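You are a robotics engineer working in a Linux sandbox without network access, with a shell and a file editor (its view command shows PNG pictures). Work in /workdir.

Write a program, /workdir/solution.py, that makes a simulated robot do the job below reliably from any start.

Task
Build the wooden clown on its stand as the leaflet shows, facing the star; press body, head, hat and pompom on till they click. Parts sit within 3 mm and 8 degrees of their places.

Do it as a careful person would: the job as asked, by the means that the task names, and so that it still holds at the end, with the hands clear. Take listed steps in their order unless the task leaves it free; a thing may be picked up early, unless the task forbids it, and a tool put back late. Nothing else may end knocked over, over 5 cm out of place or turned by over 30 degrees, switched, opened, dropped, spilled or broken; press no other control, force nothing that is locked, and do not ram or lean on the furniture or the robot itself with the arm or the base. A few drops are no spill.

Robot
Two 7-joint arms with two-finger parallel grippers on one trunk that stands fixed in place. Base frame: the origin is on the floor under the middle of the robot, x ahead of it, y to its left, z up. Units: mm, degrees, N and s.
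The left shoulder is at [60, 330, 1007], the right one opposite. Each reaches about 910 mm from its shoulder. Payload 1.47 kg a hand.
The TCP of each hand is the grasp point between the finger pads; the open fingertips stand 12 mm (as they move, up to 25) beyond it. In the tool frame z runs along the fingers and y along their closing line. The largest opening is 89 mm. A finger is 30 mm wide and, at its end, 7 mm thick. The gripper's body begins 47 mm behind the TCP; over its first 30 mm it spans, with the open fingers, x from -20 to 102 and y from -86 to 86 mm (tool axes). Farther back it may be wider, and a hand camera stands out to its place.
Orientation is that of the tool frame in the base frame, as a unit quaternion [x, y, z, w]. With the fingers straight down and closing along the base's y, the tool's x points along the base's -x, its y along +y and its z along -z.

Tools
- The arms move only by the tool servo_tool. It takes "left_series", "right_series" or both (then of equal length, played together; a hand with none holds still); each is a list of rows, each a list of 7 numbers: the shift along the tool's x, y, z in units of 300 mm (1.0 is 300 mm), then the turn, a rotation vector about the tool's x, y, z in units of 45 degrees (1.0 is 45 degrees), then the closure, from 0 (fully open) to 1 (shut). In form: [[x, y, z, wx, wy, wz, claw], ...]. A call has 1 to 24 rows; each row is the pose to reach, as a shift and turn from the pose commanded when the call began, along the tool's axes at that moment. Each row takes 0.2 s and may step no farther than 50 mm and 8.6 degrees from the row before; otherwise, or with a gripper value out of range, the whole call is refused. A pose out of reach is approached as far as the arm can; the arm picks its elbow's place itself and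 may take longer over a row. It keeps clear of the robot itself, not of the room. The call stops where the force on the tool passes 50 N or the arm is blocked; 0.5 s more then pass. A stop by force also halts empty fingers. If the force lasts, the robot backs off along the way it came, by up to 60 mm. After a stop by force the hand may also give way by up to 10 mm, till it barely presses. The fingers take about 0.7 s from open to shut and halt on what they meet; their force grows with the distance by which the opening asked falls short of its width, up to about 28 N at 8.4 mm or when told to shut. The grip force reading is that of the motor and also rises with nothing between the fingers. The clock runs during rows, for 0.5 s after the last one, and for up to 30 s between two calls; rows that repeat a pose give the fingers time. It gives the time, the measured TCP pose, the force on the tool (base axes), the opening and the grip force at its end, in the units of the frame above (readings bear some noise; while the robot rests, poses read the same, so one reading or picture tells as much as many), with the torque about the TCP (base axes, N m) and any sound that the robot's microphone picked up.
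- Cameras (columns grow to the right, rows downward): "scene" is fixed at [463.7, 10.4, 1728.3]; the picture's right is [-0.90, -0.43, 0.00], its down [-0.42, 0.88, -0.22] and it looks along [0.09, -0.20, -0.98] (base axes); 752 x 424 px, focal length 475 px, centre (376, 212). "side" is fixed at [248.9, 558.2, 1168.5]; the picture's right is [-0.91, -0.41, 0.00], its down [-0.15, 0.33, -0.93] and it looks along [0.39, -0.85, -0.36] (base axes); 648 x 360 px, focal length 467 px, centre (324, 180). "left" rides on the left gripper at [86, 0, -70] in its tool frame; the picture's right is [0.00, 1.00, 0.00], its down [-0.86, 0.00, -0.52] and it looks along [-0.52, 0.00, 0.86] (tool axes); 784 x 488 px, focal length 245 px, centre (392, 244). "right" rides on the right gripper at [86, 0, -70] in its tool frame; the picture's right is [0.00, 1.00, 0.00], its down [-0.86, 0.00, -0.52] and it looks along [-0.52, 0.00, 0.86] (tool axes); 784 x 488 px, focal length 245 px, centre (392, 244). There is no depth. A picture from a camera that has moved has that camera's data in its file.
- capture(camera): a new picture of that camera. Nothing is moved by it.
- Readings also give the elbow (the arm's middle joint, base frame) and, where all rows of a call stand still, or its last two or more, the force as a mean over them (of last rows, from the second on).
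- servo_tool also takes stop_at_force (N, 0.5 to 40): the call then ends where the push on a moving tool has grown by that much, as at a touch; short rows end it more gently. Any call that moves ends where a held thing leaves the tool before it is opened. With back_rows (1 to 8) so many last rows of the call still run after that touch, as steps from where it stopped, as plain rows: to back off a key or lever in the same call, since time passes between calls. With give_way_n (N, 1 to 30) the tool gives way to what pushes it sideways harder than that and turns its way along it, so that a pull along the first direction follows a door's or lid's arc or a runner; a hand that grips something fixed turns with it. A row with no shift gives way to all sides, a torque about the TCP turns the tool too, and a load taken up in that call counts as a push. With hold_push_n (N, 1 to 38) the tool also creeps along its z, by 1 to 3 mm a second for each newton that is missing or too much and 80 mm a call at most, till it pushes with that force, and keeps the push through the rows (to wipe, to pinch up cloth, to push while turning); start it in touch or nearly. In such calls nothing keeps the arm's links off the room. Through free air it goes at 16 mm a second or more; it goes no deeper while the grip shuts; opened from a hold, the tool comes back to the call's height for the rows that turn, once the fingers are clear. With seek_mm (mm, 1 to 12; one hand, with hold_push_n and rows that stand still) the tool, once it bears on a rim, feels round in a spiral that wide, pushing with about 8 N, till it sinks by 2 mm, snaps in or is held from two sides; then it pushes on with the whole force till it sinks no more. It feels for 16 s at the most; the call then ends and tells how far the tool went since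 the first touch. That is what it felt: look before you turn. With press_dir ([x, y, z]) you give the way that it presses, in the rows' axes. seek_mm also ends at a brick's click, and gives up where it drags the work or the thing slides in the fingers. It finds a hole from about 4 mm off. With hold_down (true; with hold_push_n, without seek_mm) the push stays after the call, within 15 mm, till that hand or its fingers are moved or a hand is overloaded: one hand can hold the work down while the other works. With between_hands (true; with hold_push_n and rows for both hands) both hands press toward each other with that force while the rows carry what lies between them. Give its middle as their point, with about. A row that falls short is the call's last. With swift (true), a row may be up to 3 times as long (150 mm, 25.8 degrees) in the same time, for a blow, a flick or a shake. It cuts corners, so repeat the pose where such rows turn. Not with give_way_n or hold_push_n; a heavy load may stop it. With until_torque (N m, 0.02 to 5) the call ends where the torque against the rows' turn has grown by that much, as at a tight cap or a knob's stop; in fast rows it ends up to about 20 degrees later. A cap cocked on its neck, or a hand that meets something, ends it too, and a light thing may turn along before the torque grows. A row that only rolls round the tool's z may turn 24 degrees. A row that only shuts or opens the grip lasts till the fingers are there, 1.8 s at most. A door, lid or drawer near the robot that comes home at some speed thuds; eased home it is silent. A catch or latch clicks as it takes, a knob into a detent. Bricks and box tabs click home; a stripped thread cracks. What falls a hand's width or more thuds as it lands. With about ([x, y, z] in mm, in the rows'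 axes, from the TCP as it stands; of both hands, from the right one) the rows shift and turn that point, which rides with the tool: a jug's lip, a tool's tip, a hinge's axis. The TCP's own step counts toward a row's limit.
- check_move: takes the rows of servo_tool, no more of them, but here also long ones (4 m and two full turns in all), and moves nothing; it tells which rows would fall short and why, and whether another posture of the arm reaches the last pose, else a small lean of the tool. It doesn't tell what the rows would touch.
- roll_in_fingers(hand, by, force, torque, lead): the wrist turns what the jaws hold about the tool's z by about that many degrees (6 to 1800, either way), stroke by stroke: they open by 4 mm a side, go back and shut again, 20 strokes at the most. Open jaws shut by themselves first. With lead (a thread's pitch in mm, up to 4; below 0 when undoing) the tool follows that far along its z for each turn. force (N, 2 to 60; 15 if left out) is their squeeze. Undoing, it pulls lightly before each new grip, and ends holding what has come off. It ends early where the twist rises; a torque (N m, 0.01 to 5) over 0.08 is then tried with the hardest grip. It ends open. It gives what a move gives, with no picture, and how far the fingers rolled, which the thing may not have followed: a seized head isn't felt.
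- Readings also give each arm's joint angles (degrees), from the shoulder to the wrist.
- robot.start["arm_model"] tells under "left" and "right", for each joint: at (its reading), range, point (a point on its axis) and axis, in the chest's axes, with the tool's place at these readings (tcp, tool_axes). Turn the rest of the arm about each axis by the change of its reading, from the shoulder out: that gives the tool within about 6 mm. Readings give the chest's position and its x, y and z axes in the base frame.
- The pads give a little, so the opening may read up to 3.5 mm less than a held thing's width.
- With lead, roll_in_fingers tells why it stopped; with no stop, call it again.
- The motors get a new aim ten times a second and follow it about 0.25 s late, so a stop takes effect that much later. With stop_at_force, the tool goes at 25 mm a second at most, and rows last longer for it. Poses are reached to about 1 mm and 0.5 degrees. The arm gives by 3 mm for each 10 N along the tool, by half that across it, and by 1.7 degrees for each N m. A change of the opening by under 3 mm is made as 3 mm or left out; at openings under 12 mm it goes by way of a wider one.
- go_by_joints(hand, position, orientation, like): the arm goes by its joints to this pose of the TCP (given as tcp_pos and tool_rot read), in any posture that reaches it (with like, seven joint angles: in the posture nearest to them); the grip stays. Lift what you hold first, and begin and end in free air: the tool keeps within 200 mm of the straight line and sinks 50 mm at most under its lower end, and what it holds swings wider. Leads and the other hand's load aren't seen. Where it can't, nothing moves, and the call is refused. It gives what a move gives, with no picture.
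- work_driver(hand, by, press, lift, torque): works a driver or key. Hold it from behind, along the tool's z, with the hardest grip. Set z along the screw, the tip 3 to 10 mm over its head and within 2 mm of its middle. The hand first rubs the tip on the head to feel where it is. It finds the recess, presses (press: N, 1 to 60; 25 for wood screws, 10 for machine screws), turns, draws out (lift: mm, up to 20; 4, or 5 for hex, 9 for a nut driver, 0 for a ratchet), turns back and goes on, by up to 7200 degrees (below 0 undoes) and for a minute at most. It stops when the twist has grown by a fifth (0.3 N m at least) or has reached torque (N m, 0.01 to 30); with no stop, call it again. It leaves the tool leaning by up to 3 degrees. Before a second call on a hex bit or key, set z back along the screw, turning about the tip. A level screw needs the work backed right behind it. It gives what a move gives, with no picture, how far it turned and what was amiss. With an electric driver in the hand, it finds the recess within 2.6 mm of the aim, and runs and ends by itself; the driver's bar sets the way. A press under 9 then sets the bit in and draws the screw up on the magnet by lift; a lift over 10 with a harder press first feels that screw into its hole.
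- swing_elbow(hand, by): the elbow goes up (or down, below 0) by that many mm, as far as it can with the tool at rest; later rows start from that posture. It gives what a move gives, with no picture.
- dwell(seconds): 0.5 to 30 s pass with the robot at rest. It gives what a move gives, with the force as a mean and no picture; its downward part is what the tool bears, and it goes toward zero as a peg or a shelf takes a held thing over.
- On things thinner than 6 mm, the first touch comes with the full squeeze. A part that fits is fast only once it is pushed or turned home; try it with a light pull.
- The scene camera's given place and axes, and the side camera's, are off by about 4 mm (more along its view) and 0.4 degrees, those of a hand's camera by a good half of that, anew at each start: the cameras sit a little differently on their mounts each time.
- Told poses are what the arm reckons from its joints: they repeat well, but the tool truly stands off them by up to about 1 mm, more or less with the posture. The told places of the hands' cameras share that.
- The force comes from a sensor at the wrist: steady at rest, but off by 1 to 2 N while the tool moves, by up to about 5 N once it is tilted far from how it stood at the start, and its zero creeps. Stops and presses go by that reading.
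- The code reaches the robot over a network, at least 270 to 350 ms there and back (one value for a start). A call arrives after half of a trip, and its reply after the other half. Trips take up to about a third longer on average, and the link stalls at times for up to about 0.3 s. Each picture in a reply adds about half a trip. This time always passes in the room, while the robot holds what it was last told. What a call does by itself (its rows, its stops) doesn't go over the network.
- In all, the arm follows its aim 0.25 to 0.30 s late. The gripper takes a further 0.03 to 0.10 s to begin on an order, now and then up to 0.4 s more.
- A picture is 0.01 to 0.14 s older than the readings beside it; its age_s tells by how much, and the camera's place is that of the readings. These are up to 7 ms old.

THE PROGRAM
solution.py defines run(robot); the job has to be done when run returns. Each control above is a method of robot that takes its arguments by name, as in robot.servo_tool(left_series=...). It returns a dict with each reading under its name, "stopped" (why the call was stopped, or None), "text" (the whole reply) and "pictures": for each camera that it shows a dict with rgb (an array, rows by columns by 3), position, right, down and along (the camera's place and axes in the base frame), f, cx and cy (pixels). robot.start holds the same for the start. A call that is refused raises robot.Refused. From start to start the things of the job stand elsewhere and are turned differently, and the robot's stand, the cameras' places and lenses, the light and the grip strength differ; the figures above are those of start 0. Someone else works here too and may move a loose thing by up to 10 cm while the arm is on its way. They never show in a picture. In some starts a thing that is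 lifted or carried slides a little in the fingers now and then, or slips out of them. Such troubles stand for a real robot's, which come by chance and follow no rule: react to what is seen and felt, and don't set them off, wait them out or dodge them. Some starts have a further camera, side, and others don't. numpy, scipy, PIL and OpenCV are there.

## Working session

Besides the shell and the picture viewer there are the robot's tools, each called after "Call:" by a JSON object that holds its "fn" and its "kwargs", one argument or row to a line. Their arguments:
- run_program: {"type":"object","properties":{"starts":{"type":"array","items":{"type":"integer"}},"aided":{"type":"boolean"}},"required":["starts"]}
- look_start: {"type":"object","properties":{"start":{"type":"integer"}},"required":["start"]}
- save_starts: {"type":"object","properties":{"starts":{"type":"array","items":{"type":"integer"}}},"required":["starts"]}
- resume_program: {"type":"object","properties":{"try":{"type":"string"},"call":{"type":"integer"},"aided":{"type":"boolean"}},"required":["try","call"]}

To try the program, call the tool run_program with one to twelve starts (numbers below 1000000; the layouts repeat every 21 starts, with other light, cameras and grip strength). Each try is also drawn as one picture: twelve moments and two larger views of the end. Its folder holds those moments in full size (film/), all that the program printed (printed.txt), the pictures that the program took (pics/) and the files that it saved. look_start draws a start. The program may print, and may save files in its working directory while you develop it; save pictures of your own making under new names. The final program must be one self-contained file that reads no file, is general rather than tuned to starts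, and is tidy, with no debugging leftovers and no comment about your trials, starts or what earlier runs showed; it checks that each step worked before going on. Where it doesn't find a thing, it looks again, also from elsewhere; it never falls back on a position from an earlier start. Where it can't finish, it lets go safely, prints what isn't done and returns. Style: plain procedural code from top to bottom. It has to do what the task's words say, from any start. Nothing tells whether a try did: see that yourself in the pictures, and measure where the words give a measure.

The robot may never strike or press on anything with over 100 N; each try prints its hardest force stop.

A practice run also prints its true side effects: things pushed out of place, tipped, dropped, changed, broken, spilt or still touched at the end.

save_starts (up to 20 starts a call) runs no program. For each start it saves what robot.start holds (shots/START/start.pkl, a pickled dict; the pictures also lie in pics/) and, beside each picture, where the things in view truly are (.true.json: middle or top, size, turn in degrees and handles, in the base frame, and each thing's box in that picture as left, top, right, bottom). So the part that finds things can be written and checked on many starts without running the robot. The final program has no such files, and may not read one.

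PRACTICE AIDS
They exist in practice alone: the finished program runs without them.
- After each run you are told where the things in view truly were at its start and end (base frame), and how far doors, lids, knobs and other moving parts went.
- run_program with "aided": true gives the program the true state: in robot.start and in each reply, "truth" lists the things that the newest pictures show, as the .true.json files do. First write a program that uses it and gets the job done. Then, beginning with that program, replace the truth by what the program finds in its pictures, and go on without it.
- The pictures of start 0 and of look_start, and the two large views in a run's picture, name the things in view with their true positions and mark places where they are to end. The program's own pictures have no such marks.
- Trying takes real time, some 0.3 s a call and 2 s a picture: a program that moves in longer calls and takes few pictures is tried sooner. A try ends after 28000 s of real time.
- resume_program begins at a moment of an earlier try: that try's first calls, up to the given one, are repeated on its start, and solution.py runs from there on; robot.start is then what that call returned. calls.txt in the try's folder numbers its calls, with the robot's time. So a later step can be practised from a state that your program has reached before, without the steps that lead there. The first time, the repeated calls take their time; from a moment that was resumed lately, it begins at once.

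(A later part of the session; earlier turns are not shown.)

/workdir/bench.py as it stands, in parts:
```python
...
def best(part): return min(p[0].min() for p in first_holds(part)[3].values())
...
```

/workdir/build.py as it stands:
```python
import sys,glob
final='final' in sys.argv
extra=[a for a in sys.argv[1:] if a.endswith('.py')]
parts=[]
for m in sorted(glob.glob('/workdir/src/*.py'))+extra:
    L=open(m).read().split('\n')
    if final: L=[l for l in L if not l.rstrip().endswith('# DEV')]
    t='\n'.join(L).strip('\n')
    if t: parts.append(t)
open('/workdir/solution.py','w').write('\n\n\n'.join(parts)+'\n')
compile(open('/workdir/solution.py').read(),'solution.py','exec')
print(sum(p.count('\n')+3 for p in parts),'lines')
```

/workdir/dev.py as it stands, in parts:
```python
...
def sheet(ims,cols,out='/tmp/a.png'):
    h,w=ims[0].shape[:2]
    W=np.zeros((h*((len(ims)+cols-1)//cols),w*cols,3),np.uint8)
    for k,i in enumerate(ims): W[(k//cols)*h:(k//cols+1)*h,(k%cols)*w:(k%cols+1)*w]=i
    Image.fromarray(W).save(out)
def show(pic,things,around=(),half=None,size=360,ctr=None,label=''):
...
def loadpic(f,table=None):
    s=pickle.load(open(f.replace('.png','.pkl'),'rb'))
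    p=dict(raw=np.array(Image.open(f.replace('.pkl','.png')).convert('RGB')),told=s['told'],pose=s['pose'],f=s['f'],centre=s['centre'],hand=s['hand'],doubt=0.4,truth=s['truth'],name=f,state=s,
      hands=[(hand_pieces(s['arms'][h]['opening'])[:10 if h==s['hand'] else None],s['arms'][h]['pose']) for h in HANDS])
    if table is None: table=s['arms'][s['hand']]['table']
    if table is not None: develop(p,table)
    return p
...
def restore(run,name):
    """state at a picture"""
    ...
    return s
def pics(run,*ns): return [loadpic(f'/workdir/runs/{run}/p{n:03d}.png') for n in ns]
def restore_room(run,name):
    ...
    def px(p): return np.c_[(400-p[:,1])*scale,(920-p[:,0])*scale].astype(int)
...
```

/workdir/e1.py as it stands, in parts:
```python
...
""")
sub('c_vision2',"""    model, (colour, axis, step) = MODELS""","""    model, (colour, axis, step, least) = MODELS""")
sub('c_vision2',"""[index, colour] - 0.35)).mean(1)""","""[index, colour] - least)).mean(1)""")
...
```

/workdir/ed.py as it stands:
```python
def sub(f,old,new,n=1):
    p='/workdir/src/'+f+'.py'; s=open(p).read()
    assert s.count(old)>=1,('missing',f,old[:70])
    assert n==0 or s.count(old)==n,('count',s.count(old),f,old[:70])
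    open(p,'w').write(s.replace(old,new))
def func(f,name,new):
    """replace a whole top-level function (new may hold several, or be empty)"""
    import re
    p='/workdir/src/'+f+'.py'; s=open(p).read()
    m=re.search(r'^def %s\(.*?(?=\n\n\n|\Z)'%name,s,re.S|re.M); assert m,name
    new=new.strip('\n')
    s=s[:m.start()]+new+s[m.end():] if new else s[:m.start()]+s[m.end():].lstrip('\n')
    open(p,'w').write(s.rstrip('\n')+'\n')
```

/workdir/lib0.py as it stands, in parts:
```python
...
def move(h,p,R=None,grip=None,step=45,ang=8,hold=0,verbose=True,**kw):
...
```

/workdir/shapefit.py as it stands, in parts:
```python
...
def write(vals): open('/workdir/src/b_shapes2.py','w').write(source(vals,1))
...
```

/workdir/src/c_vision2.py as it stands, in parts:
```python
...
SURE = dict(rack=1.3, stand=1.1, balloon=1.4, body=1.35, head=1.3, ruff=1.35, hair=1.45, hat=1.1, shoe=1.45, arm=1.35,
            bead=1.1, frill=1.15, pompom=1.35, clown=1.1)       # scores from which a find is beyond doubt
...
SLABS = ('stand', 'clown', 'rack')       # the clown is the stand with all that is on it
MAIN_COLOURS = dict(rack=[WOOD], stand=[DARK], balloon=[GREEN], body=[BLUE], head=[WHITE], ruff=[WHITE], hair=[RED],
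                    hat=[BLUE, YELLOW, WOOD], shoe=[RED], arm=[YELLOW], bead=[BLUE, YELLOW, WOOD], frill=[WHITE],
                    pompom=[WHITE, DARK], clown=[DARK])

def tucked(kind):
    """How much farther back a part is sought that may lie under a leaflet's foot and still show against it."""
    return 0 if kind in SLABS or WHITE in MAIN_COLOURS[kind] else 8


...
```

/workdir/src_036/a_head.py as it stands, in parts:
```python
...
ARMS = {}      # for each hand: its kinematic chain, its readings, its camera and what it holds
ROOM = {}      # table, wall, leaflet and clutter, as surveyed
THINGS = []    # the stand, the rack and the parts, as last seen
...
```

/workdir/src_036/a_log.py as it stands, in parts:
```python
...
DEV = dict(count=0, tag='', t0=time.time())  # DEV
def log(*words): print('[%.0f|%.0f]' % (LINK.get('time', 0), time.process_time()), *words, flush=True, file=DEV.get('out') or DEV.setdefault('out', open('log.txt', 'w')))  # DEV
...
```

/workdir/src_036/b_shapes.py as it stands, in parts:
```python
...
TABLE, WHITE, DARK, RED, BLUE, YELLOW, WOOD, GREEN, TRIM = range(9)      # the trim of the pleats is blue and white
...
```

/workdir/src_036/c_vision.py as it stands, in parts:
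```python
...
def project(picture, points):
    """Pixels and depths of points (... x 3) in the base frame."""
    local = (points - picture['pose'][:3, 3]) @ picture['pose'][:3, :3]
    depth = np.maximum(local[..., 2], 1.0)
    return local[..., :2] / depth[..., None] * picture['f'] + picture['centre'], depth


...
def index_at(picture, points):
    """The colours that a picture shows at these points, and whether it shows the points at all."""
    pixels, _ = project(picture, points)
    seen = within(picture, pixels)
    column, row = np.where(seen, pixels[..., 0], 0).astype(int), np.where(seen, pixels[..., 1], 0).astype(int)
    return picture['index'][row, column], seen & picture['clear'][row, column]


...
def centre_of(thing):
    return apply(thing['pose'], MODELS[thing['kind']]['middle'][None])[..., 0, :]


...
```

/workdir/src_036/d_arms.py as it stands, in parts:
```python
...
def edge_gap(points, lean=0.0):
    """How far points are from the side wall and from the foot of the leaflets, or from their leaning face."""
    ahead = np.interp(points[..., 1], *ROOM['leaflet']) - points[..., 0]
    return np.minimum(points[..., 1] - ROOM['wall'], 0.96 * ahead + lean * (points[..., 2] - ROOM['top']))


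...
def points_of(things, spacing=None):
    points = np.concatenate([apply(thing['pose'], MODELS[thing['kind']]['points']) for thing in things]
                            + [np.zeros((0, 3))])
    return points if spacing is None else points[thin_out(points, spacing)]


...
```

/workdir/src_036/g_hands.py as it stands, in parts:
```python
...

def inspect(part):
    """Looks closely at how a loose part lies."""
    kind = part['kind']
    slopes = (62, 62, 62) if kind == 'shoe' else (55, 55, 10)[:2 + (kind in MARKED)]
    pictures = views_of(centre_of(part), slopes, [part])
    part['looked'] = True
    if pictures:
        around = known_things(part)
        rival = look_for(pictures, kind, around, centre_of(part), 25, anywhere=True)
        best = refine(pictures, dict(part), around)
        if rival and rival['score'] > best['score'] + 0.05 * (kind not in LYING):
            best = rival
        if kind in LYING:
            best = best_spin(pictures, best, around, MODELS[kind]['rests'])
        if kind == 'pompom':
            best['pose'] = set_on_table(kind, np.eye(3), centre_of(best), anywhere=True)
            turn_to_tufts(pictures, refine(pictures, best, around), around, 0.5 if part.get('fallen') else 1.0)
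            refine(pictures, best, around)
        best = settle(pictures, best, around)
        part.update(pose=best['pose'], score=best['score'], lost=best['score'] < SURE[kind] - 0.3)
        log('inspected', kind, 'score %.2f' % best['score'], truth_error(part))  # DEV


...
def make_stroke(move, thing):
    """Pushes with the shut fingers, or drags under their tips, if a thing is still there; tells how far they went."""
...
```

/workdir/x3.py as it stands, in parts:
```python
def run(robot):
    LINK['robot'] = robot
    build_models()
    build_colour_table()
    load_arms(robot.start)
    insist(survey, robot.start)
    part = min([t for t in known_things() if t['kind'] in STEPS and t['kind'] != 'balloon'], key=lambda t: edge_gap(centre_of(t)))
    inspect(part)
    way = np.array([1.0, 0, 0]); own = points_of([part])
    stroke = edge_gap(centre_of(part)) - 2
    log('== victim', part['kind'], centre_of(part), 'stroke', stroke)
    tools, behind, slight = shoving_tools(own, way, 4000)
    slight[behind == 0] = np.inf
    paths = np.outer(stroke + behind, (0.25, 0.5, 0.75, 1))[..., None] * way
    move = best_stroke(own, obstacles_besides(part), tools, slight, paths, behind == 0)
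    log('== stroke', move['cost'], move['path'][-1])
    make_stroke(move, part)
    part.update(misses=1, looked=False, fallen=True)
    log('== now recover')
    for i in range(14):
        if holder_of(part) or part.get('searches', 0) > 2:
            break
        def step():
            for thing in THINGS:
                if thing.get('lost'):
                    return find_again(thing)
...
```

```bash
cd /workdir && cp final_037.py solution.py; for r in 15 57; do ./lg 039_start$r 1 100 | grep -v route | cut -c1-200 | head -50; grep "picture" runs/039_start$r/log.txt | tail -n +13 | tr '\n' ' '; echo; done
```

```text
[107|39] room 490.0 -486.0 856.0 clutter 4383 found 17 rack 1.89 stand 1.51 balloon 1.91 body 1.60 head 1.65 ruff 1.67 hair 1.93 hat 1.15 shoe 1.78 shoe 1.73 arm 1.64 arm 1.55 bead 1.35 frill 1.33 fri
[155|43] inspected arm score 1.60 <err [-1. 0.8 -0.3] tilt 87/90 yaw 2>
[155|43] == victim arm [844.2 10. 747.1] stroke 9.359566167631746
[155|44] == stroke 4.319406497833338 [32.5 0. 0. ]
[176|44] still there? arm support 0.89 of 112 moved [-0.3 -1.3 0. ] [-0. 0.3 0.3] <err [-1.3 -0.4 -0.3] tilt 86/90 yaw 2>
[189|44] == now recover
[216|48] inspected arm score 1.61 <err [-0.6 1.1 -0.5] tilt 88/92 yaw 2>
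[216|49] == pick cost inf <err [-0.6 1.1 -0.5] tilt 88/92 yaw 2> [851.6 7.2 746.7]
[216|50] shove 113.0 75.0 right on top cost 3.6
[216|51] == arm shove right tilt 65 width None
[235|51] still there? arm support 0.82 of 78 moved [ 0.2 -1.8 0.1] [0.2 0.1 0.3] <err [-0.4 -0.7 -0.4] tilt 88/92 yaw 2>
[278|53] still there? stand support 0.94 of 123 moved [ 0.2 1. -0. ] [ 0. -0. -0.1] <err [ 0.2 0.2 -0.5] tilt 0/0 yaw 0>
[278|55] spin arm by -168 votes 1.02 against 0.02
[278|55] spin arm by -174 votes 0.95 against 0.03
[278|55] spin arm by -168 votes 0.87 against 0.02
[278|55] spin arm by -174 votes 0.91 against 0.03
[278|56] spin arm by -168 votes 0.88 against 0.02
[278|59] spin arm by -168 votes 0.88 against 0.02
[278|59] spin arm by -168 votes 0.99 against 0.02
[278|59] spin arm by -168 votes 0.88 against 0.02
[278|59] spin arm by -174 votes 0.93 against 0.03
[278|60] spin arm by -174 votes 0.91 against 0.03
[278|60] found again arm [848.6 28.3 747.2] score 1.64 <err [ 0.4 0.4 -1.5] tilt 162/162 yaw -1>
[302|63] spin arm by -84 votes 1.22 against -1.24
[302|63] spin arm by -42 votes 1.25 against -1.14
[302|64] spin arm by 54 votes 1.23 against -0.99
[302|64] inspected arm score 1.58 <err [ 0.4 0.6 -0.8] tilt 164/162 yaw -1>
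[302|65] == pick cost 5.339402750083711 <err [ 0.4 0.6 -0.8] tilt 164/162 yaw -1> [848.5 28.4 747.9]
[302|65] == arm pick left tilt 33 width 6.0
[314|65] still there? arm support 0.83 of 119 moved [-0. -0.2 -0.1] [ 0.3 0.3 -0.2] <err [ 0.4 0.4 -0.9] tilt 164/162 yaw -2>
[320|65] gripped arm opening 5.9 of 6.0
[322|65] hold arm 1 support 0.82 of 113 score 1.42 shift [-0.3 0.2 0.3] turn [ 0.7 -0. -0.8] <err [ 0.9 1. -1.5] tilt 165/161 yaw -2> marked 0.21
[144|39] picture p013 left  [149|40] picture p014 left  [155|40] picture p015 left  [176|44] picture p016 right  [202|45] picture p017 left  [209|46] picture p018 left  [216|46] picture p019 left  [235|51] picture p020 right arm shove [267|52] picture p021 left arm shove [274|52] picture p022 left arm shove [278|52] picture p023 left arm shove [290|60] picture p024 left arm shove [296|61] picture p025 left arm shove [302|61] picture p026 left arm shove [314|65] picture p027 left arm pick [322|65] picture p028 left arm pick 
[109|10] spin body by -180 votes 0.00 against -1.10
[109|11] spin body by -180 votes 0.00 against -1.27
[109|14] spin head by -108 votes -0.01 against -1.09
[109|14] spin head by -120 votes -0.01 against -1.23
[109|15] spin head by 54 votes -0.03 against -1.00
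[109|41] room 490.0 -484.0 856.0 clutter 4312 found 17 rack 1.90 stand 1.51 balloon 1.88 body 1.58 head 1.66 ruff 1.74 hair 1.94 hat 1.20 shoe 1.77 shoe 1.74 arm 1.62 arm 1.54 bead 1.41 frill 1.36 fri
[159|45] inspected arm score 1.62 <err [-1.5 1.2 -0.4] tilt 86/90 yaw 2>
[159|45] == victim arm [843.6 10.3 747. ] stroke 9.865674723798584
[159|47] == stroke 5.019088346624673 [23.7 0. 0. ]
[177|47] still there? arm support 0.81 of 113 moved [1.3 0.1 0.1] [0.4 0.3 0.3] <err [-0.2 1.3 -0.3] tilt 85/90 yaw 2>
[192|47] == now recover
[225|50] spin arm by -24 votes 2.12 against 1.24
[225|51] spin arm by -18 votes -0.06 against -0.41
[225|51] spin arm by -18 votes 2.15 against 1.50
[225|51] inspected arm score 1.59 <err [-1.4 1.8 -0.6] tilt 107/108 yaw 2>
[225|51] == pick cost inf <err [-1.4 1.8 -0.6] tilt 107/108 yaw 2> [853. 5.7 747.5]
[225|53] SETBACK no hand gets at it
[225|53] == pick cost inf <err [-1.4 1.8 -0.6] tilt 107/108 yaw 2> [853. 5.7 747.5]
[225|55] shove 144.0 75.0 left on top cost -5.7
[225|55] == arm shove left tilt 61 width None
[239|55] still there? arm support 0.79 of 102 moved [-0.1 0.1 0. ] [0.1 0. 0.3] <err [-1.5 1.9 -0.6] tilt 107/108 yaw 2>
[276|57] still there? stand support 0.88 of 103 moved [ 0.1 -0.1 -0. ] [ 0. -0. 0.1] <err [ 0.1 0.4 -0.5] tilt 0/0 yaw 1>
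[276|61] found again arm [855. 6.6 747. ] score 1.68 <err [-0.9 1.5 -1.7] tilt 163/162 yaw 1>
[298|66] inspected arm score 1.60 <err [-1.3 1.7 -1.5] tilt 162/162 yaw 1>
[298|66] == pick cost inf <err [-1.3 1.7 -1.5] tilt 162/162 yaw 1> [854.6 6.8 747.2]
[298|67] SETBACK no hand gets at it
[298|68] == pick cost inf <err [-1.3 1.7 -1.5] tilt 162/162 yaw 1> [854.6 6.8 747.2]
[298|68] SETBACK no hand gets at it
[298|69] == pick cost inf <err [-1.3 1.7 -1.5] tilt 162/162 yaw 1> [854.6 6.8 747.2]
[298|69] SETBACK no hand gets at it
[298|70] == pick cost inf <err [-1.3 1.7 -1.5] tilt 162/162 yaw 1> [854.6 6.8 747.2]
[298|71] SETBACK no hand gets at it
[298|71] == pick cost inf <err [-1.3 1.7 -1.5] tilt 162/162 yaw 1> [854.6 6.8 747.2]
[298|72] SETBACK no hand gets at it
[298|73] == pick cost inf <err [-1.3 1.7 -1.5] tilt 162/162 yaw 1> [854.6 6.8 747.2]
[298|73] SETBACK no hand gets at it
[298|74] == pick cost inf <err [-1.3 1.7 -1.5] tilt 162/162 yaw 1> [854.6 6.8 747.2]
[298|74] SETBACK no hand gets at it
[298|75] == pick cost inf <err [-1.3 1.7 -1.5] tilt 162/162 yaw 1> [854.6 6.8 747.2]
[298|76] SETBACK no hand gets at it
[298|77] == pick cost inf <err [-1.3 1.7 -1.5] tilt 162/162 yaw 1> [854.6 6.8 747.2]
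[298|77] SETBACK no hand gets at it
[146|42] picture p013 left  [152|42] picture p014 left  [159|43] picture p015 left  [177|47] picture p016 right  [206|47] picture p017 left  [217|48] picture p018 left  [225|49] picture p019 left  [239|55] picture p020 left arm shove [264|56] picture p021 left arm shove [270|56] picture p022 left arm shove [276|57] picture p023 left arm shove [284|62] picture p024 left arm shove [292|62] picture p025 left arm shove [298|63] picture p026 left arm shove 
```

```bash
cd /workdir && cat > e.py <<'EOF'
from dev import *
run='039_start57'
ims=[]
for n in (17,18,19,24,25,26):
    s=restore(run,'p%03d'%(20 if n<20 else 26))
    arm=min([t for t in THINGS if t['kind']=='arm'],key=lambda t:-centre_of(t)[0])
    p=pics(run,n)[0]
    im=show(p,[arm],half=50,size=400,label=p['name'][-8:]+' eye %s'%(p['pose'][:3,3]-centre_of(arm)).round())
    P=centre_of(arm); uv,d=project(p,P); r=50*p['f']/d; k=400/2/r
    ys=np.arange(-60,80,4.); foot=np.c_[np.interp(ys,*ROOM['leaflet']),ys,0*ys+740]
    for a in (project(p,foot)[0]-uv+r)*k: cv2.circle(im,(int(a[0]),int(a[1])),1,(255,0,0),-1)
    ims.append(im)
sheet(ims,3)
print(np.interp([-40,0,40],*ROOM['leaflet']))
EOF
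./py e.py
```

```text
[856. 856. 856.]
```

View /tmp/a.png

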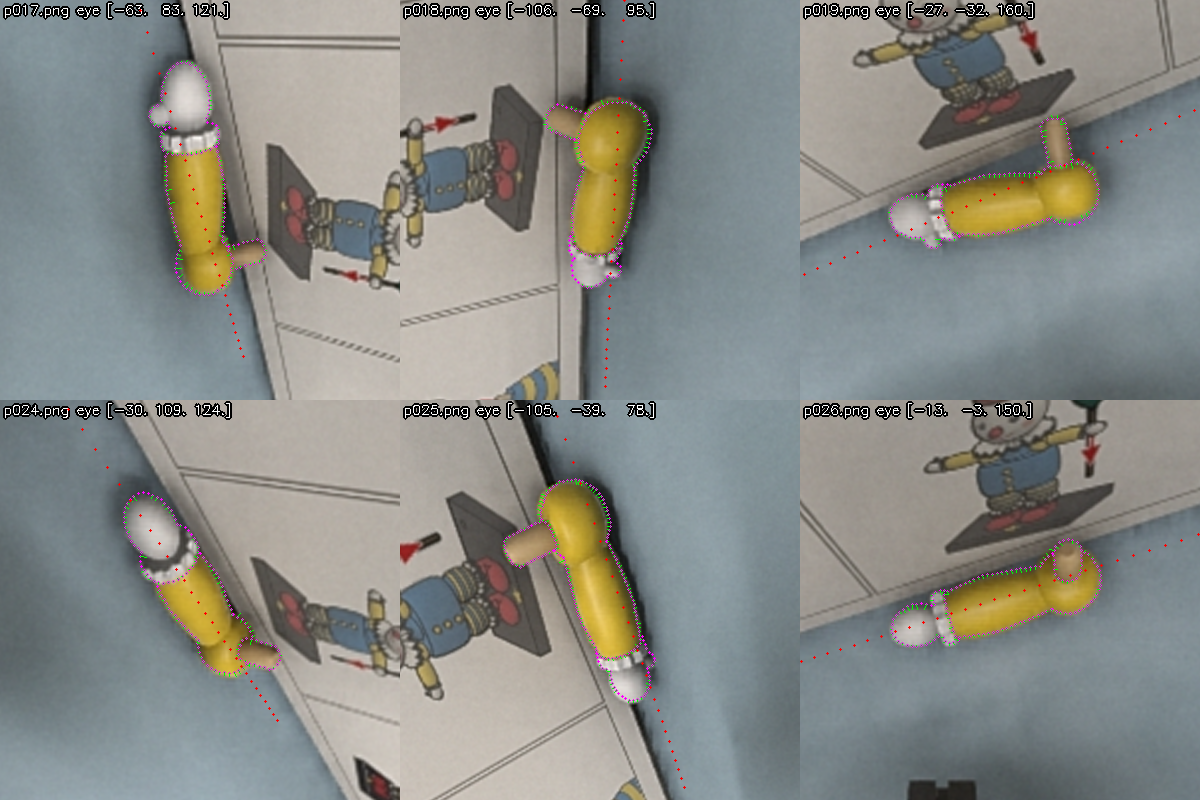

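```bash
cd /workdir && cat > e.py <<'EOF'
from dev import *
ims=[]
for run in ['039_start57','039_start19','039_start14','024_start100','024_start101','024_start105']:
    s=restore(run,'p013')
    ps=[loadpic(f'/workdir/runs/{run}/p{n:03d}.png',ARMS[pickle.load(open(f'/workdir/runs/{run}/p{n:03d}.pkl','rb'))['hand']]['table']) for n in range(1,13)]
    for p in ps: p['pose']=p['told']@ARMS[p['hand']]['mount']
    xs,ys=np.arange(800,900,0.8),np.arange(-600,300,0.8)
    spots=np.stack(np.broadcast_arrays(xs[:,None],ys,740.),-1)
    acc,views=0,1e-9
    for p in ps:
        index,seen=index_at(p,spots); px=project(p,spots)
        w=seen/px[1]**2
        rgb=cv2.remap(p['rgb'],(px[0]-0.5).astype(np.float32),None,cv2.INTER_LINEAR)
        acc,views=acc+w[...,None]*rgb,views+w
    im=np.clip(acc/views[...,None],0,255).astype(np.uint8)
    foot=np.interp(ys,*ROOM['leaflet'])
    for j in range(0,len(ys),4):
        i=int((foot[j]-800)/0.8)
        if 0<=i<len(xs): im[i,j]=(255,0,0)
    im=np.ascontiguousarray(im[::-1,::-1]); cv2.putText(im,run,(3,14),0,0.45,(255,255,0),1)
    ims.append(im)
sheet(ims,1)
EOF
./py e.py
```

```text
(no output)
```

View /tmp/a.png

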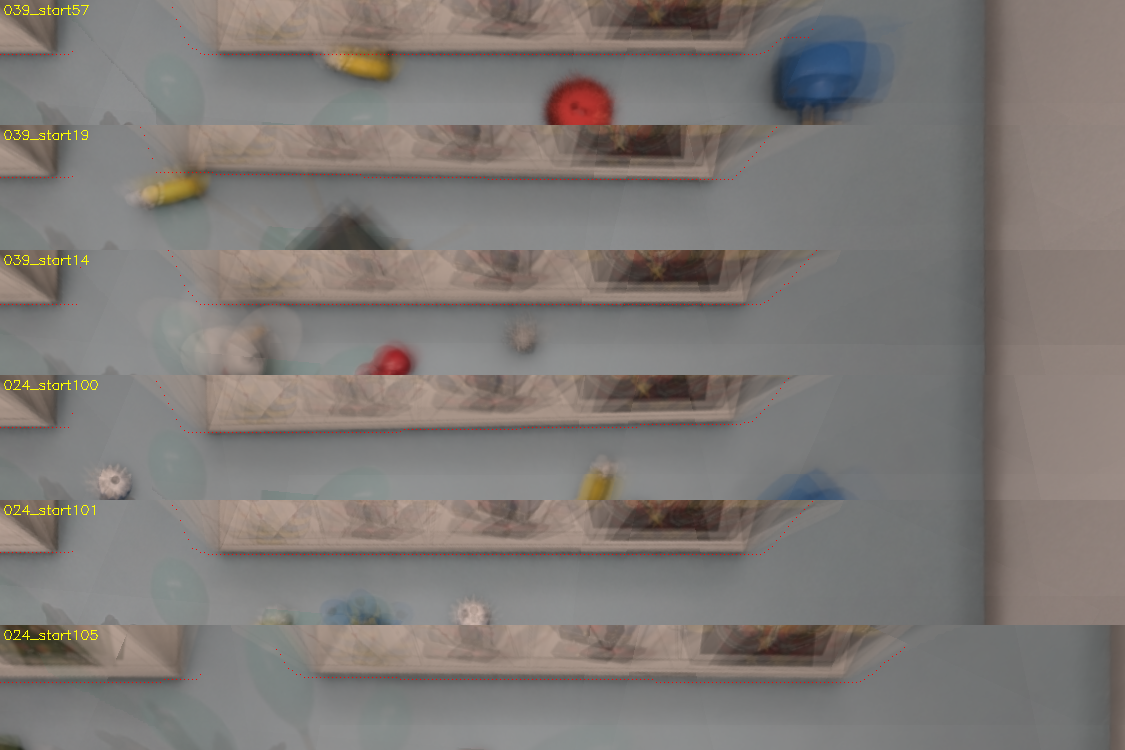

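```bash
cd /workdir && cat > e.py <<'EOF'
from ed import *
func('c_vision2','tucked','''def leaflet_give(kind):
    """How far behind the leaflets' foot a part is sought, as it may have pushed them back; not if it looks like them."""
    return 0 if kind in SLABS or WHITE in MAIN_COLOURS[kind] else 14''')
sub('c_vision2','tucked(kind)','leaflet_give(kind)',2)
sub('g_hands','''def inspect(part):''','''def follow_leaflet(part):
    """Notes that a leaflet has been pushed back, if a loose part is seen to reach beyond its face."""
    points, (ys, ends) = points_of([part]), ROOM['leaflet']
    beyond = points[:, 0] - np.interp(points[:, 1], ys, ends) - 0.3 * (points[:, 2] - ROOM['top'])
    ROOM['leaflet'] = ys, ends + max(0, beyond.max()) * (np.abs(ys - centre_of(part)[1]) < 100)
    if beyond.max() > 0: log('leaflet back by %.1f' % beyond.max())  # DEV


def inspect(part):''')
sub('g_hands','''        log('inspected', kind,''','''        if best['score'] > SURE[kind]:
            follow_leaflet(part)
        log('inspected', kind,''')
s=open('x3.py').read()
s=s.replace("    make_stroke(move, part)\n","    if not np.isfinite(move['cost']): return\n    make_stroke(move, part)\n").replace("stroke = edge_gap(centre_of(part)) - 2","stroke = edge_gap(centre_of(part)) - 2 + (int(robot.start['right_joint angles'][0] * 10) % 5)")
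open('x3.py','w').write(s)
EOF
./py e.py; grep -n "leaflet" src/*.py | cut -c1-170; ./py build.py x3.py
```

```text
src/a_head.py:23:# The leaflet: each part's seats on the stand (x, y, z, turn), how far its peg goes in, and what carries it.
src/a_head.py:43:ROOM = {}      # table, wall, leaflet and clutter, as surveyed
src/c_vision2.py:14:def leaflet_give(kind):
src/c_vision2.py:15:    """How far behind the leaflets' foot a part is sought, as it may have pushed them back; not if it looks like them."""
src/c_vision2.py:40:    on_table = (middles[:, 0] > ROOM['front'] - 10) & (edge_gap(middles) > 3 - leaflet_give(kind))
src/c_vision2.py:78:    """Whether a picture shows some points against the table, not against the floor, the wall or the leaflets."""
src/c_vision2.py:88:    spots = spots[(length(spots[:, :2] - near[:2]) < reach) & (edge_gap(spots) > 6 - leaflet_give(kind) * anywhere)]
src/d_arms.py:119:    """How far points are from the side wall and from the foot of the leaflets, or from their leaning face."""
src/d_arms.py:120:    ahead = np.interp(points[..., 1], *ROOM['leaflet']) - points[..., 0]
src/d_arms.py:125:    """How far points are from the table top, the side wall and the leaflets."""
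src/e_survey.py:25:    """Finds the table's front edge, the wall at its right and the foot of the leaflets."""
src/e_survey.py:41:    ROOM.update(wall=ys[wide[0]] + 2, front=np.median(xs[table[:, wide].argmax(0)]) - 8, leaflet=(ys[wide], ends))
src/e_survey.py:171:    ROOM.update(top=740.0, front=490.0, wall=-480.0, leaflet=([0], [845.0]),
src/e_survey.py:199:    log('room', ROOM['front'], ROOM['wall'], ROOM['leaflet'][1].min(), 'clutter', len(ROOM['clutter']), 'found', len(known_things()), ' '.join('%s %.2
src/g_hands.py:104:def follow_leaflet(part):
src/g_hands.py:105:    """Notes that a leaflet has been pushed back, if a loose part is seen to reach beyond its face."""
src/g_hands.py:106:    points, (ys, ends) = points_of([part]), ROOM['leaflet']
src/g_hands.py:108:    ROOM['leaflet'] = ys, ends + max(0, beyond.max()) * (np.abs(ys - centre_of(part)[1]) < 100)
src/g_hands.py:109:    if beyond.max() > 0: log('leaflet back by %.1f' % beyond.max())  # DEV
src/g_hands.py:133:            follow_leaflet(part)
src/g_hands.py:303:    """Some things as one, the way the leaflet has them, with the stand's frame as its own."""
src/h_job.py:158:    """Follows the leaflet step by step, with a review before the body covers the shoes and another at the end."""
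3150 lines
```

```bash
cd /workdir && cat > e.py <<'EOF'
from ed import *
sub('c_vision2',"""How far behind the leaflets' foot a part is sought, as it may have pushed them back; not if it looks like them.""","""How far past the leaflets' foot a part is sought, as it may have pushed them back; not if it is as white.""")
EOF
./py e.py; ./py build.py x3.py
```

```text
3150 lines
```

Call:
{"fn": "run_program", "kwargs": {
  "starts": [57,15,120,141,162],
  "aided": true
}}

```text
start 57: the program ran to its end; ended at 367 s after 176 calls; force stops 0; side effects: none; picture: runs/040_start57/film.png
truly, at the start (base frame, mm): doll stand middle [677.0, -88.0, 777.0], turned 83.0 degrees; clown shoe middle [634.0, 41.0, 747.0], turned 145.0 degrees; ankle frill middle [530.0, -19.0, 744.0], turned -177.0 degrees; striped leg bead middle [587.0, -159.0, 752.0], turned -102.0 degrees; clown arm middle [651.0, 171.0, 752.0], turned -83.0 degrees; clown shoe middle [651.0, -345.0, 747.0], turned -179.0 degrees; ankle frill middle [557.0, 195.0, 744.0], turned -168.0 degrees; striped leg bead middle [508.0, 53.0, 752.0], turned -98.0 degrees; clown arm middle [849.0, 10.0, 747.0], turned 72.0 degrees; neck ruff middle [764.0, -244.0, 744.0], turned 33.0 degrees; yarn hair ring middle [808.0, -164.0, 744.0], turned 0.0 degrees; wooden balloon middle [725.0, 117.0, 801.0], turned -90.0 degrees; clown body middle [811.0, -344.0, 759.0], turned -93.0 degrees; clown head middle [664.0, -209.0, 756.0], turned 107.0 degrees; clown hat middle [564.0, -273.0, 756.0], turned 72.0 degrees; pompom middle [729.0, 66.0, 748.0], turned 66.0 degrees
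truly, at the end (base frame, mm): doll stand middle [677.0, -88.0, 777.0], turned 83.0 degrees; clown shoe middle [634.0, 41.0, 747.0], turned 145.0 degrees; ankle frill middle [530.0, -19.0, 744.0], turned -177.0 degrees; striped leg bead middle [587.0, -159.0, 752.0], turned -102.0 degrees; clown arm middle [651.0, 171.0, 752.0], turned -83.0 degrees; clown shoe middle [651.0, -345.0, 747.0], turned -179.0 degrees; ankle frill middle [557.0, 195.0, 744.0], turned -168.0 degrees; striped leg bead middle [508.0, 53.0, 752.0], turned -98.0 degrees; clown arm middle [570.0, -84.0, 747.0], turned 124.0 degrees; neck ruff middle [764.0, -244.0, 744.0], turned 33.0 degrees; yarn hair ring middle [808.0, -164.0, 744.0], turned 0.0 degrees; wooden balloon middle [725.0, 117.0, 801.0], turned -90.0 degrees; clown body middle [811.0, -344.0, 759.0], turned -93.0 degrees; clown head middle [664.0, -209.0, 756.0], turned 107.0 degrees; clown hat middle [564.0, -273.0, 756.0], turned 72.0 degrees; pompom middle [729.0, 66.0, 748.0], turned 66.0 degrees
held by right

start 15: the program ran to its end; ended at 366 s after 180 calls; force stops 0; side effects: none; picture: runs/040_start15/film.png
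truly, at the start (base frame, mm): doll stand middle [677.0, -88.0, 777.0], turned 83.0 degrees; clown shoe middle [634.0, 41.0, 747.0], turned 145.0 degrees; ankle frill middle [530.0, -19.0, 744.0], turned -177.0 degrees; striped leg bead middle [587.0, -159.0, 752.0], turned -102.0 degrees; clown arm middle [651.0, 171.0, 752.0], turned -83.0 degrees; clown shoe middle [651.0, -345.0, 747.0], turned -179.0 degrees; ankle frill middle [557.0, 195.0, 744.0], turned -168.0 degrees; striped leg bead middle [508.0, 53.0, 752.0], turned -98.0 degrees; clown arm middle [849.0, 10.0, 747.0], turned 72.0 degrees; neck ruff middle [764.0, -244.0, 744.0], turned 33.0 degrees; yarn hair ring middle [808.0, -164.0, 744.0], turned 0.0 degrees; wooden balloon middle [725.0, 117.0, 801.0], turned -90.0 degrees; clown body middle [811.0, -344.0, 759.0], turned -93.0 degrees; clown head middle [664.0, -209.0, 756.0], turned 107.0 degrees; clown hat middle [564.0, -273.0, 756.0], turned 72.0 degrees; pompom middle [729.0, 66.0, 748.0], turned 66.0 degrees
truly, at the end (base frame, mm): doll stand middle [677.0, -88.0, 777.0], turned 83.0 degrees; clown shoe middle [634.0, 41.0, 747.0], turned 145.0 degrees; ankle frill middle [530.0, -19.0, 744.0], turned -177.0 degrees; striped leg bead middle [587.0, -159.0, 752.0], turned -102.0 degrees; clown arm middle [651.0, 171.0, 752.0], turned -83.0 degrees; clown shoe middle [651.0, -345.0, 747.0], turned -179.0 degrees; ankle frill middle [557.0, 195.0, 744.0], turned -168.0 degrees; striped leg bead middle [508.0, 53.0, 752.0], turned -98.0 degrees; clown arm middle [556.0, -375.0, 753.0], turned -16.0 degrees; neck ruff middle [764.0, -244.0, 744.0], turned 33.0 degrees; yarn hair ring middle [808.0, -164.0, 744.0], turned 0.0 degrees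; wooden balloon middle [725.0, 117.0, 801.0], turned -90.0 degrees; clown body middle [811.0, -344.0, 759.0], turned -93.0 degrees; clown head middle [664.0, -209.0, 756.0], turned 107.0 degrees; clown hat middle [564.0, -273.0, 756.0], turned 72.0 degrees; pompom middle [729.0, 66.0, 748.0], turned 66.0 degrees
held by right

start 120: the program ran to its end; ended at 365 s after 177 calls; force stops 0; side effects: none; picture: runs/040_start120/film.png
truly, at the start (base frame, mm): doll stand middle [677.0, -88.0, 777.0], turned 83.0 degrees; clown shoe middle [634.0, 41.0, 747.0], turned 145.0 degrees; ankle frill middle [530.0, -19.0, 744.0], turned -177.0 degrees; striped leg bead middle [587.0, -159.0, 752.0], turned -102.0 degrees; clown arm middle [651.0, 171.0, 752.0], turned -83.0 degrees; clown shoe middle [651.0, -345.0, 747.0], turned -179.0 degrees; ankle frill middle [557.0, 195.0, 744.0], turned -168.0 degrees; striped leg bead middle [508.0, 53.0, 752.0], turned -98.0 degrees; clown arm middle [849.0, 10.0, 747.0], turned 72.0 degrees; neck ruff middle [764.0, -244.0, 744.0], turned 33.0 degrees; yarn hair ring middle [808.0, -164.0, 744.0], turned 0.0 degrees; wooden balloon middle [725.0, 117.0, 801.0], turned -90.0 degrees; clown body middle [811.0, -344.0, 759.0], turned -93.0 degrees; clown head middle [664.0, -209.0, 756.0], turned 107.0 degrees; clown hat middle [564.0, -273.0, 756.0], turned 72.0 degrees; pompom middle [729.0, 66.0, 748.0], turned 66.0 degrees
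truly, at the end (base frame, mm): doll stand middle [677.0, -88.0, 777.0], turned 83.0 degrees; clown shoe middle [634.0, 41.0, 747.0], turned 145.0 degrees; ankle frill middle [530.0, -19.0, 744.0], turned -177.0 degrees; striped leg bead middle [587.0, -159.0, 752.0], turned -102.0 degrees; clown arm middle [651.0, 171.0, 752.0], turned -83.0 degrees; clown shoe middle [651.0, -345.0, 747.0], turned -179.0 degrees; ankle frill middle [557.0, 195.0, 744.0], turned -168.0 degrees; striped leg bead middle [508.0, 53.0, 752.0], turned -98.0 degrees; clown arm middle [557.0, -376.0, 751.0], turned -3.0 degrees; neck ruff middle [764.0, -244.0, 744.0], turned 33.0 degrees; yarn hair ring middle [808.0, -164.0, 744.0], turned 0.0 degrees; wooden balloon middle [725.0, 117.0, 801.0], turned -90.0 degrees; clown body middle [811.0, -344.0, 759.0], turned -93.0 degrees; clown head middle [664.0, -209.0, 756.0], turned 107.0 degrees; clown hat middle [564.0, -273.0, 756.0], turned 72.0 degrees; pompom middle [729.0, 66.0, 748.0], turned 66.0 degrees
held by right

start 141: the program ran to its end; ended at 363 s after 179 calls; force stops 0; side effects: none; picture: runs/040_start141/film.png
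truly, at the start (base frame, mm): doll stand middle [677.0, -88.0, 777.0], turned 83.0 degrees; clown shoe middle [634.0, 41.0, 747.0], turned 145.0 degrees; ankle frill middle [530.0, -19.0, 744.0], turned -177.0 degrees; striped leg bead middle [587.0, -159.0, 752.0], turned -102.0 degrees; clown arm middle [651.0, 171.0, 752.0], turned -83.0 degrees; clown shoe middle [651.0, -345.0, 747.0], turned -179.0 degrees; ankle frill middle [557.0, 195.0, 744.0], turned -168.0 degrees; striped leg bead middle [508.0, 53.0, 752.0], turned -98.0 degrees; clown arm middle [849.0, 10.0, 747.0], turned 72.0 degrees; neck ruff middle [764.0, -244.0, 744.0], turned 33.0 degrees; yarn hair ring middle [808.0, -164.0, 744.0], turned 0.0 degrees; wooden balloon middle [725.0, 117.0, 801.0], turned -90.0 degrees; clown body middle [811.0, -344.0, 759.0], turned -93.0 degrees; clown head middle [664.0, -209.0, 756.0], turned 107.0 degrees; clown hat middle [564.0, -273.0, 756.0], turned 72.0 degrees; pompom middle [729.0, 66.0, 748.0], turned 66.0 degrees
truly, at the end (base frame, mm): doll stand middle [677.0, -88.0, 777.0], turned 83.0 degrees; clown shoe middle [634.0, 41.0, 747.0], turned 145.0 degrees; ankle frill middle [530.0, -19.0, 744.0], turned -177.0 degrees; striped leg bead middle [587.0, -159.0, 752.0], turned -102.0 degrees; clown arm middle [651.0, 171.0, 752.0], turned -83.0 degrees; clown shoe middle [651.0, -345.0, 747.0], turned -179.0 degrees; ankle frill middle [557.0, 195.0, 744.0], turned -168.0 degrees; striped leg bead middle [508.0, 53.0, 752.0], turned -98.0 degrees; clown arm middle [547.0, -375.0, 752.0], turned -85.0 degrees; neck ruff middle [764.0, -244.0, 744.0], turned 33.0 degrees; yarn hair ring middle [808.0, -164.0, 744.0], turned 0.0 degrees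; wooden balloon middle [725.0, 117.0, 801.0], turned -90.0 degrees; clown body middle [811.0, -344.0, 759.0], turned -93.0 degrees; clown head middle [664.0, -209.0, 756.0], turned 107.0 degrees; clown hat middle [564.0, -273.0, 756.0], turned 72.0 degrees; pompom middle [729.0, 66.0, 748.0], turned 66.0 degrees
held by right

start 162: the program ran to its end; ended at 539 s after 253 calls; force stops 0; side effects: none; picture: runs/040_start162/film.png
truly, at the start (base frame, mm): doll stand middle [677.0, -88.0, 777.0], turned 83.0 degrees; clown shoe middle [634.0, 41.0, 747.0], turned 145.0 degrees; ankle frill middle [530.0, -19.0, 744.0], turned -177.0 degrees; striped leg bead middle [587.0, -159.0, 752.0], turned -102.0 degrees; clown arm middle [651.0, 171.0, 752.0], turned -83.0 degrees; clown shoe middle [651.0, -345.0, 747.0], turned -179.0 degrees; ankle frill middle [557.0, 195.0, 744.0], turned -168.0 degrees; striped leg bead middle [508.0, 53.0, 752.0], turned -98.0 degrees; clown arm middle [849.0, 10.0, 747.0], turned 72.0 degrees; neck ruff middle [764.0, -244.0, 744.0], turned 33.0 degrees; yarn hair ring middle [808.0, -164.0, 744.0], turned 0.0 degrees; wooden balloon middle [725.0, 117.0, 801.0], turned -90.0 degrees; clown body middle [811.0, -344.0, 759.0], turned -93.0 degrees; clown head middle [664.0, -209.0, 756.0], turned 107.0 degrees; clown hat middle [564.0, -273.0, 756.0], turned 72.0 degrees; pompom middle [729.0, 66.0, 748.0], turned 66.0 degrees
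truly, at the end (base frame, mm): doll stand middle [677.0, -88.0, 777.0], turned 83.0 degrees; clown shoe middle [634.0, 41.0, 747.0], turned 145.0 degrees; ankle frill middle [530.0, -19.0, 744.0], turned -177.0 degrees; striped leg bead middle [587.0, -159.0, 752.0], turned -102.0 degrees; clown arm middle [651.0, 171.0, 752.0], turned -83.0 degrees; clown shoe middle [651.0, -345.0, 747.0], turned -179.0 degrees; ankle frill middle [557.0, 195.0, 744.0], turned -168.0 degrees; striped leg bead middle [508.0, 53.0, 752.0], turned -98.0 degrees; clown arm middle [552.0, -207.0, 751.0], turned 69.0 degrees; neck ruff middle [764.0, -244.0, 744.0], turned 33.0 degrees; yarn hair ring middle [808.0, -164.0, 744.0], turned 0.0 degrees; wooden balloon middle [725.0, 117.0, 801.0], turned -90.0 degrees; clown body middle [811.0, -344.0, 759.0], turned -93.0 degrees; clown head middle [664.0, -209.0, 756.0], turned 107.0 degrees; clown hat middle [564.0, -273.0, 756.0], turned 72.0 degrees; pompom middle [729.0, 66.0, 748.0], turned 66.0 degrees
the right hand got no hold of the arm
held by left
```

```bash
cd /workdir && cp final_037.py solution.py; for r in 57 15 120 141 162; do echo "--- $r"; ./lg 040_start$r 1 150 | grep -E "==|leaflet|SETBACK|found again|gripped|inspected" | cut -c1-150; done
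```

```text
--- 57
[153|45] inspected arm score 1.61 <err [-1.3 1.2 -0.5] tilt 87/90 yaw 2>
[153|45] == victim arm [843.9 10.3 746.8] stroke 12.627788661180347
[153|46] == stroke 5.606712297367139 [33.9 0. 0. ]
[189|47] == now recover
[215|51] leaflet back by 6.4
[215|51] inspected arm score 1.60 <err [-1.8 1.6 -0.1] tilt 86/90 yaw 2>
[215|51] == pick cost inf <err [-1.8 1.6 -0.1] tilt 86/90 yaw 2> [851.5 10.5 747.3]
[215|57] == arm shove right tilt 52 width None
[285|68] found again arm [848.7 11.4 747.6] score 1.72 <err [-0.5 1.4 -0.8] tilt 139/137 yaw 0>
[315|73] inspected arm score 1.63 <err [-0.7 1.4 -0.9] tilt 139/137 yaw 1>
[315|73] == pick cost 5.487429632667848 <err [-0.7 1.4 -0.9] tilt 139/137 yaw 1> [848.6 11.4 747.5]
[315|73] == arm pick right tilt 68 width 52.0
[344|74] gripped arm opening 51.2 of 52.0
--- 15
[155|44] inspected arm score 1.58 <err [-0.9 1. -0.3] tilt 87/90 yaw 2>
[155|44] == victim arm [844.3 10.2 747.1] stroke 13.23102459749316
[155|45] == stroke 5.462807685618752 [33.6 0. 0. ]
[189|45] == now recover
[213|50] leaflet back by 6.5
[213|50] inspected arm score 1.57 <err [-0.6 1.4 -0.5] tilt 86/90 yaw 2>
[213|50] == pick cost inf <err [-0.6 1.4 -0.5] tilt 86/90 yaw 2> [852.6 7.4 746.9]
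[213|56] == arm shove right tilt 52 width None
[287|66] found again arm [847. 15.2 747.3] score 1.65 <err [ 0.7 1.5 -1.3] tilt 163/162 yaw 0>
[317|71] inspected arm score 1.54 <err [ 0.6 1.4 -1.5] tilt 164/162 yaw 0>
[317|71] == pick cost 4.1076287480531 <err [ 0.6 1.4 -1.5] tilt 164/162 yaw 0> [847. 15.1 747.1]
[317|71] == arm pick right tilt 58 width 16.0
[342|71] gripped arm opening 16.5 of 16.0
--- 120
[161|46] inspected arm score 1.59 <err [-1.1 -0.1 -0.1] tilt 87/90 yaw 2>
[161|46] == victim arm [844. 9. 747.3] stroke 10.495060514568248
[161|47] == stroke 4.674259214826352 [32.4 0. 0. ]
[192|47] == now recover
[218|51] leaflet back by 6.8
[218|51] inspected arm score 1.55 <err [-1. 0.3 -0.4] tilt 88/92 yaw 2>
[218|52] == pick cost inf <err [-1. 0.3 -0.4] tilt 88/92 yaw 2> [853.2 2.4 746.9]
[218|57] == arm shove right tilt 56 width None
[289|68] found again arm [847.3 8.5 747.1] score 1.65 <err [ 0.1 -0.2 -1.6] tilt 161/162 yaw -1>
[317|73] inspected arm score 1.54 <err [ 0.2 -0.4 -1.7] tilt 163/162 yaw -0>
[317|73] == pick cost 6.280190527221492 <err [ 0.2 -0.4 -1.7] tilt 163/162 yaw -0> [847.6 8.3 747. ]
[317|73] == arm pick right tilt 48 width 16.0
[341|73] gripped arm opening 16.8 of 16.0
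--- 141
[150|39] inspected arm score 1.62 <err [-1. 1. 0.2] tilt 86/90 yaw 2>
[150|39] == victim arm [844.1 10.1 747.6] stroke 12.39773242689982
[150|40] == stroke 5.287513140085668 [29.7 0. 0. ]
[184|40] == now recover
[211|45] leaflet back by 6.9
[211|45] inspected arm score 1.61 <err [-0.9 1.6 0.2] tilt 85/90 yaw 2>
[211|46] == pick cost inf <err [-0.9 1.6 0.2] tilt 85/90 yaw 2> [853.3 8.6 747.7]
[211|50] == arm shove right tilt 53 width None
[281|61] found again arm [846. 15.6 748.5] score 1.63 <err [ 0.1 0.7 -0.2] tilt 162/162 yaw -0>
[308|66] inspected arm score 1.48 <err [ 0.4 0.7 -0.9] tilt 162/162 yaw 0>
[308|67] == pick cost 5.3920103718941865 <err [ 0.4 0.7 -0.9] tilt 162/162 yaw 0> [846.3 15.6 747.8]
[308|67] == arm pick right tilt 61 width 15.0
[333|67] gripped arm opening 16.8 of 15.0
--- 162
[155|43] inspected arm score 1.57 <err [-1.9 0.8 1.1] tilt 86/90 yaw 2>
[155|43] == victim arm [843.3 9.9 748.6] stroke 11.314253723671099
[155|45] == stroke 3.6495569095992213 [27.2 0. 0. ]
[193|45] == now recover
[218|49] leaflet back by 7.1
[218|49] inspected arm score 1.66 <err [-2.2 0.9 0.8] tilt 89/90 yaw 2>
[218|50] == pick cost inf <err [-2.2 0.9 0.8] tilt 89/90 yaw 2> [852. 9. 748.]
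[218|55] == arm shove right tilt 60 width None
[296|67] found again arm [856.5 12.1 748.9] score 1.60 <err [-2.3 0.8 0.6] tilt 143/139 yaw 1>
[329|71] leaflet back by 0.4
[329|71] inspected arm score 1.56 <err [-2. 0.1 0.3] tilt 137/139 yaw 1>
[329|72] == pick cost inf <err [-2. 0.1 0.3] tilt 137/139 yaw 1> [856.4 11.3 748.8]
[329|76] == arm shove right tilt 62 width None
[399|85] found again arm [848.5 16.1 748.3] score 1.59 <err [-0.4 1.4 -0.2] tilt 137/136 yaw -1>
[433|88] inspected arm score 1.47 <err [-0.6 0.9 -0.1] tilt 135/136 yaw -0>
[433|89] == pick cost 4.626079080641361 <err [-0.6 0.9 -0.1] tilt 135/136 yaw -0> [848.4 15.6 748.5]
[433|89] == arm pick right tilt 66 width 52.0
[462|89] gripped arm opening 33.6 of 52.0
[466|89] SETBACK the right hand got no hold of the arm
[498|94] leaflet back by 1.7
[498|94] inspected arm score 1.49 <err [ 0.3 1.1 -0.1] tilt 132/133 yaw 0>
[498|95] == pick cost 4.96859846879034 <err [ 0.3 1.1 -0.1] tilt 132/133 yaw 0> [855.8 32. 748.6]
[498|95] == arm pick left tilt 51 width 6.0
[515|95] gripped arm opening 6.0 of 6.0
```

```bash
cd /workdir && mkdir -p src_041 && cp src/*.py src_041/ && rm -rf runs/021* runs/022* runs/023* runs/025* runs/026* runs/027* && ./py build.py
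```

```text
3103 lines
```

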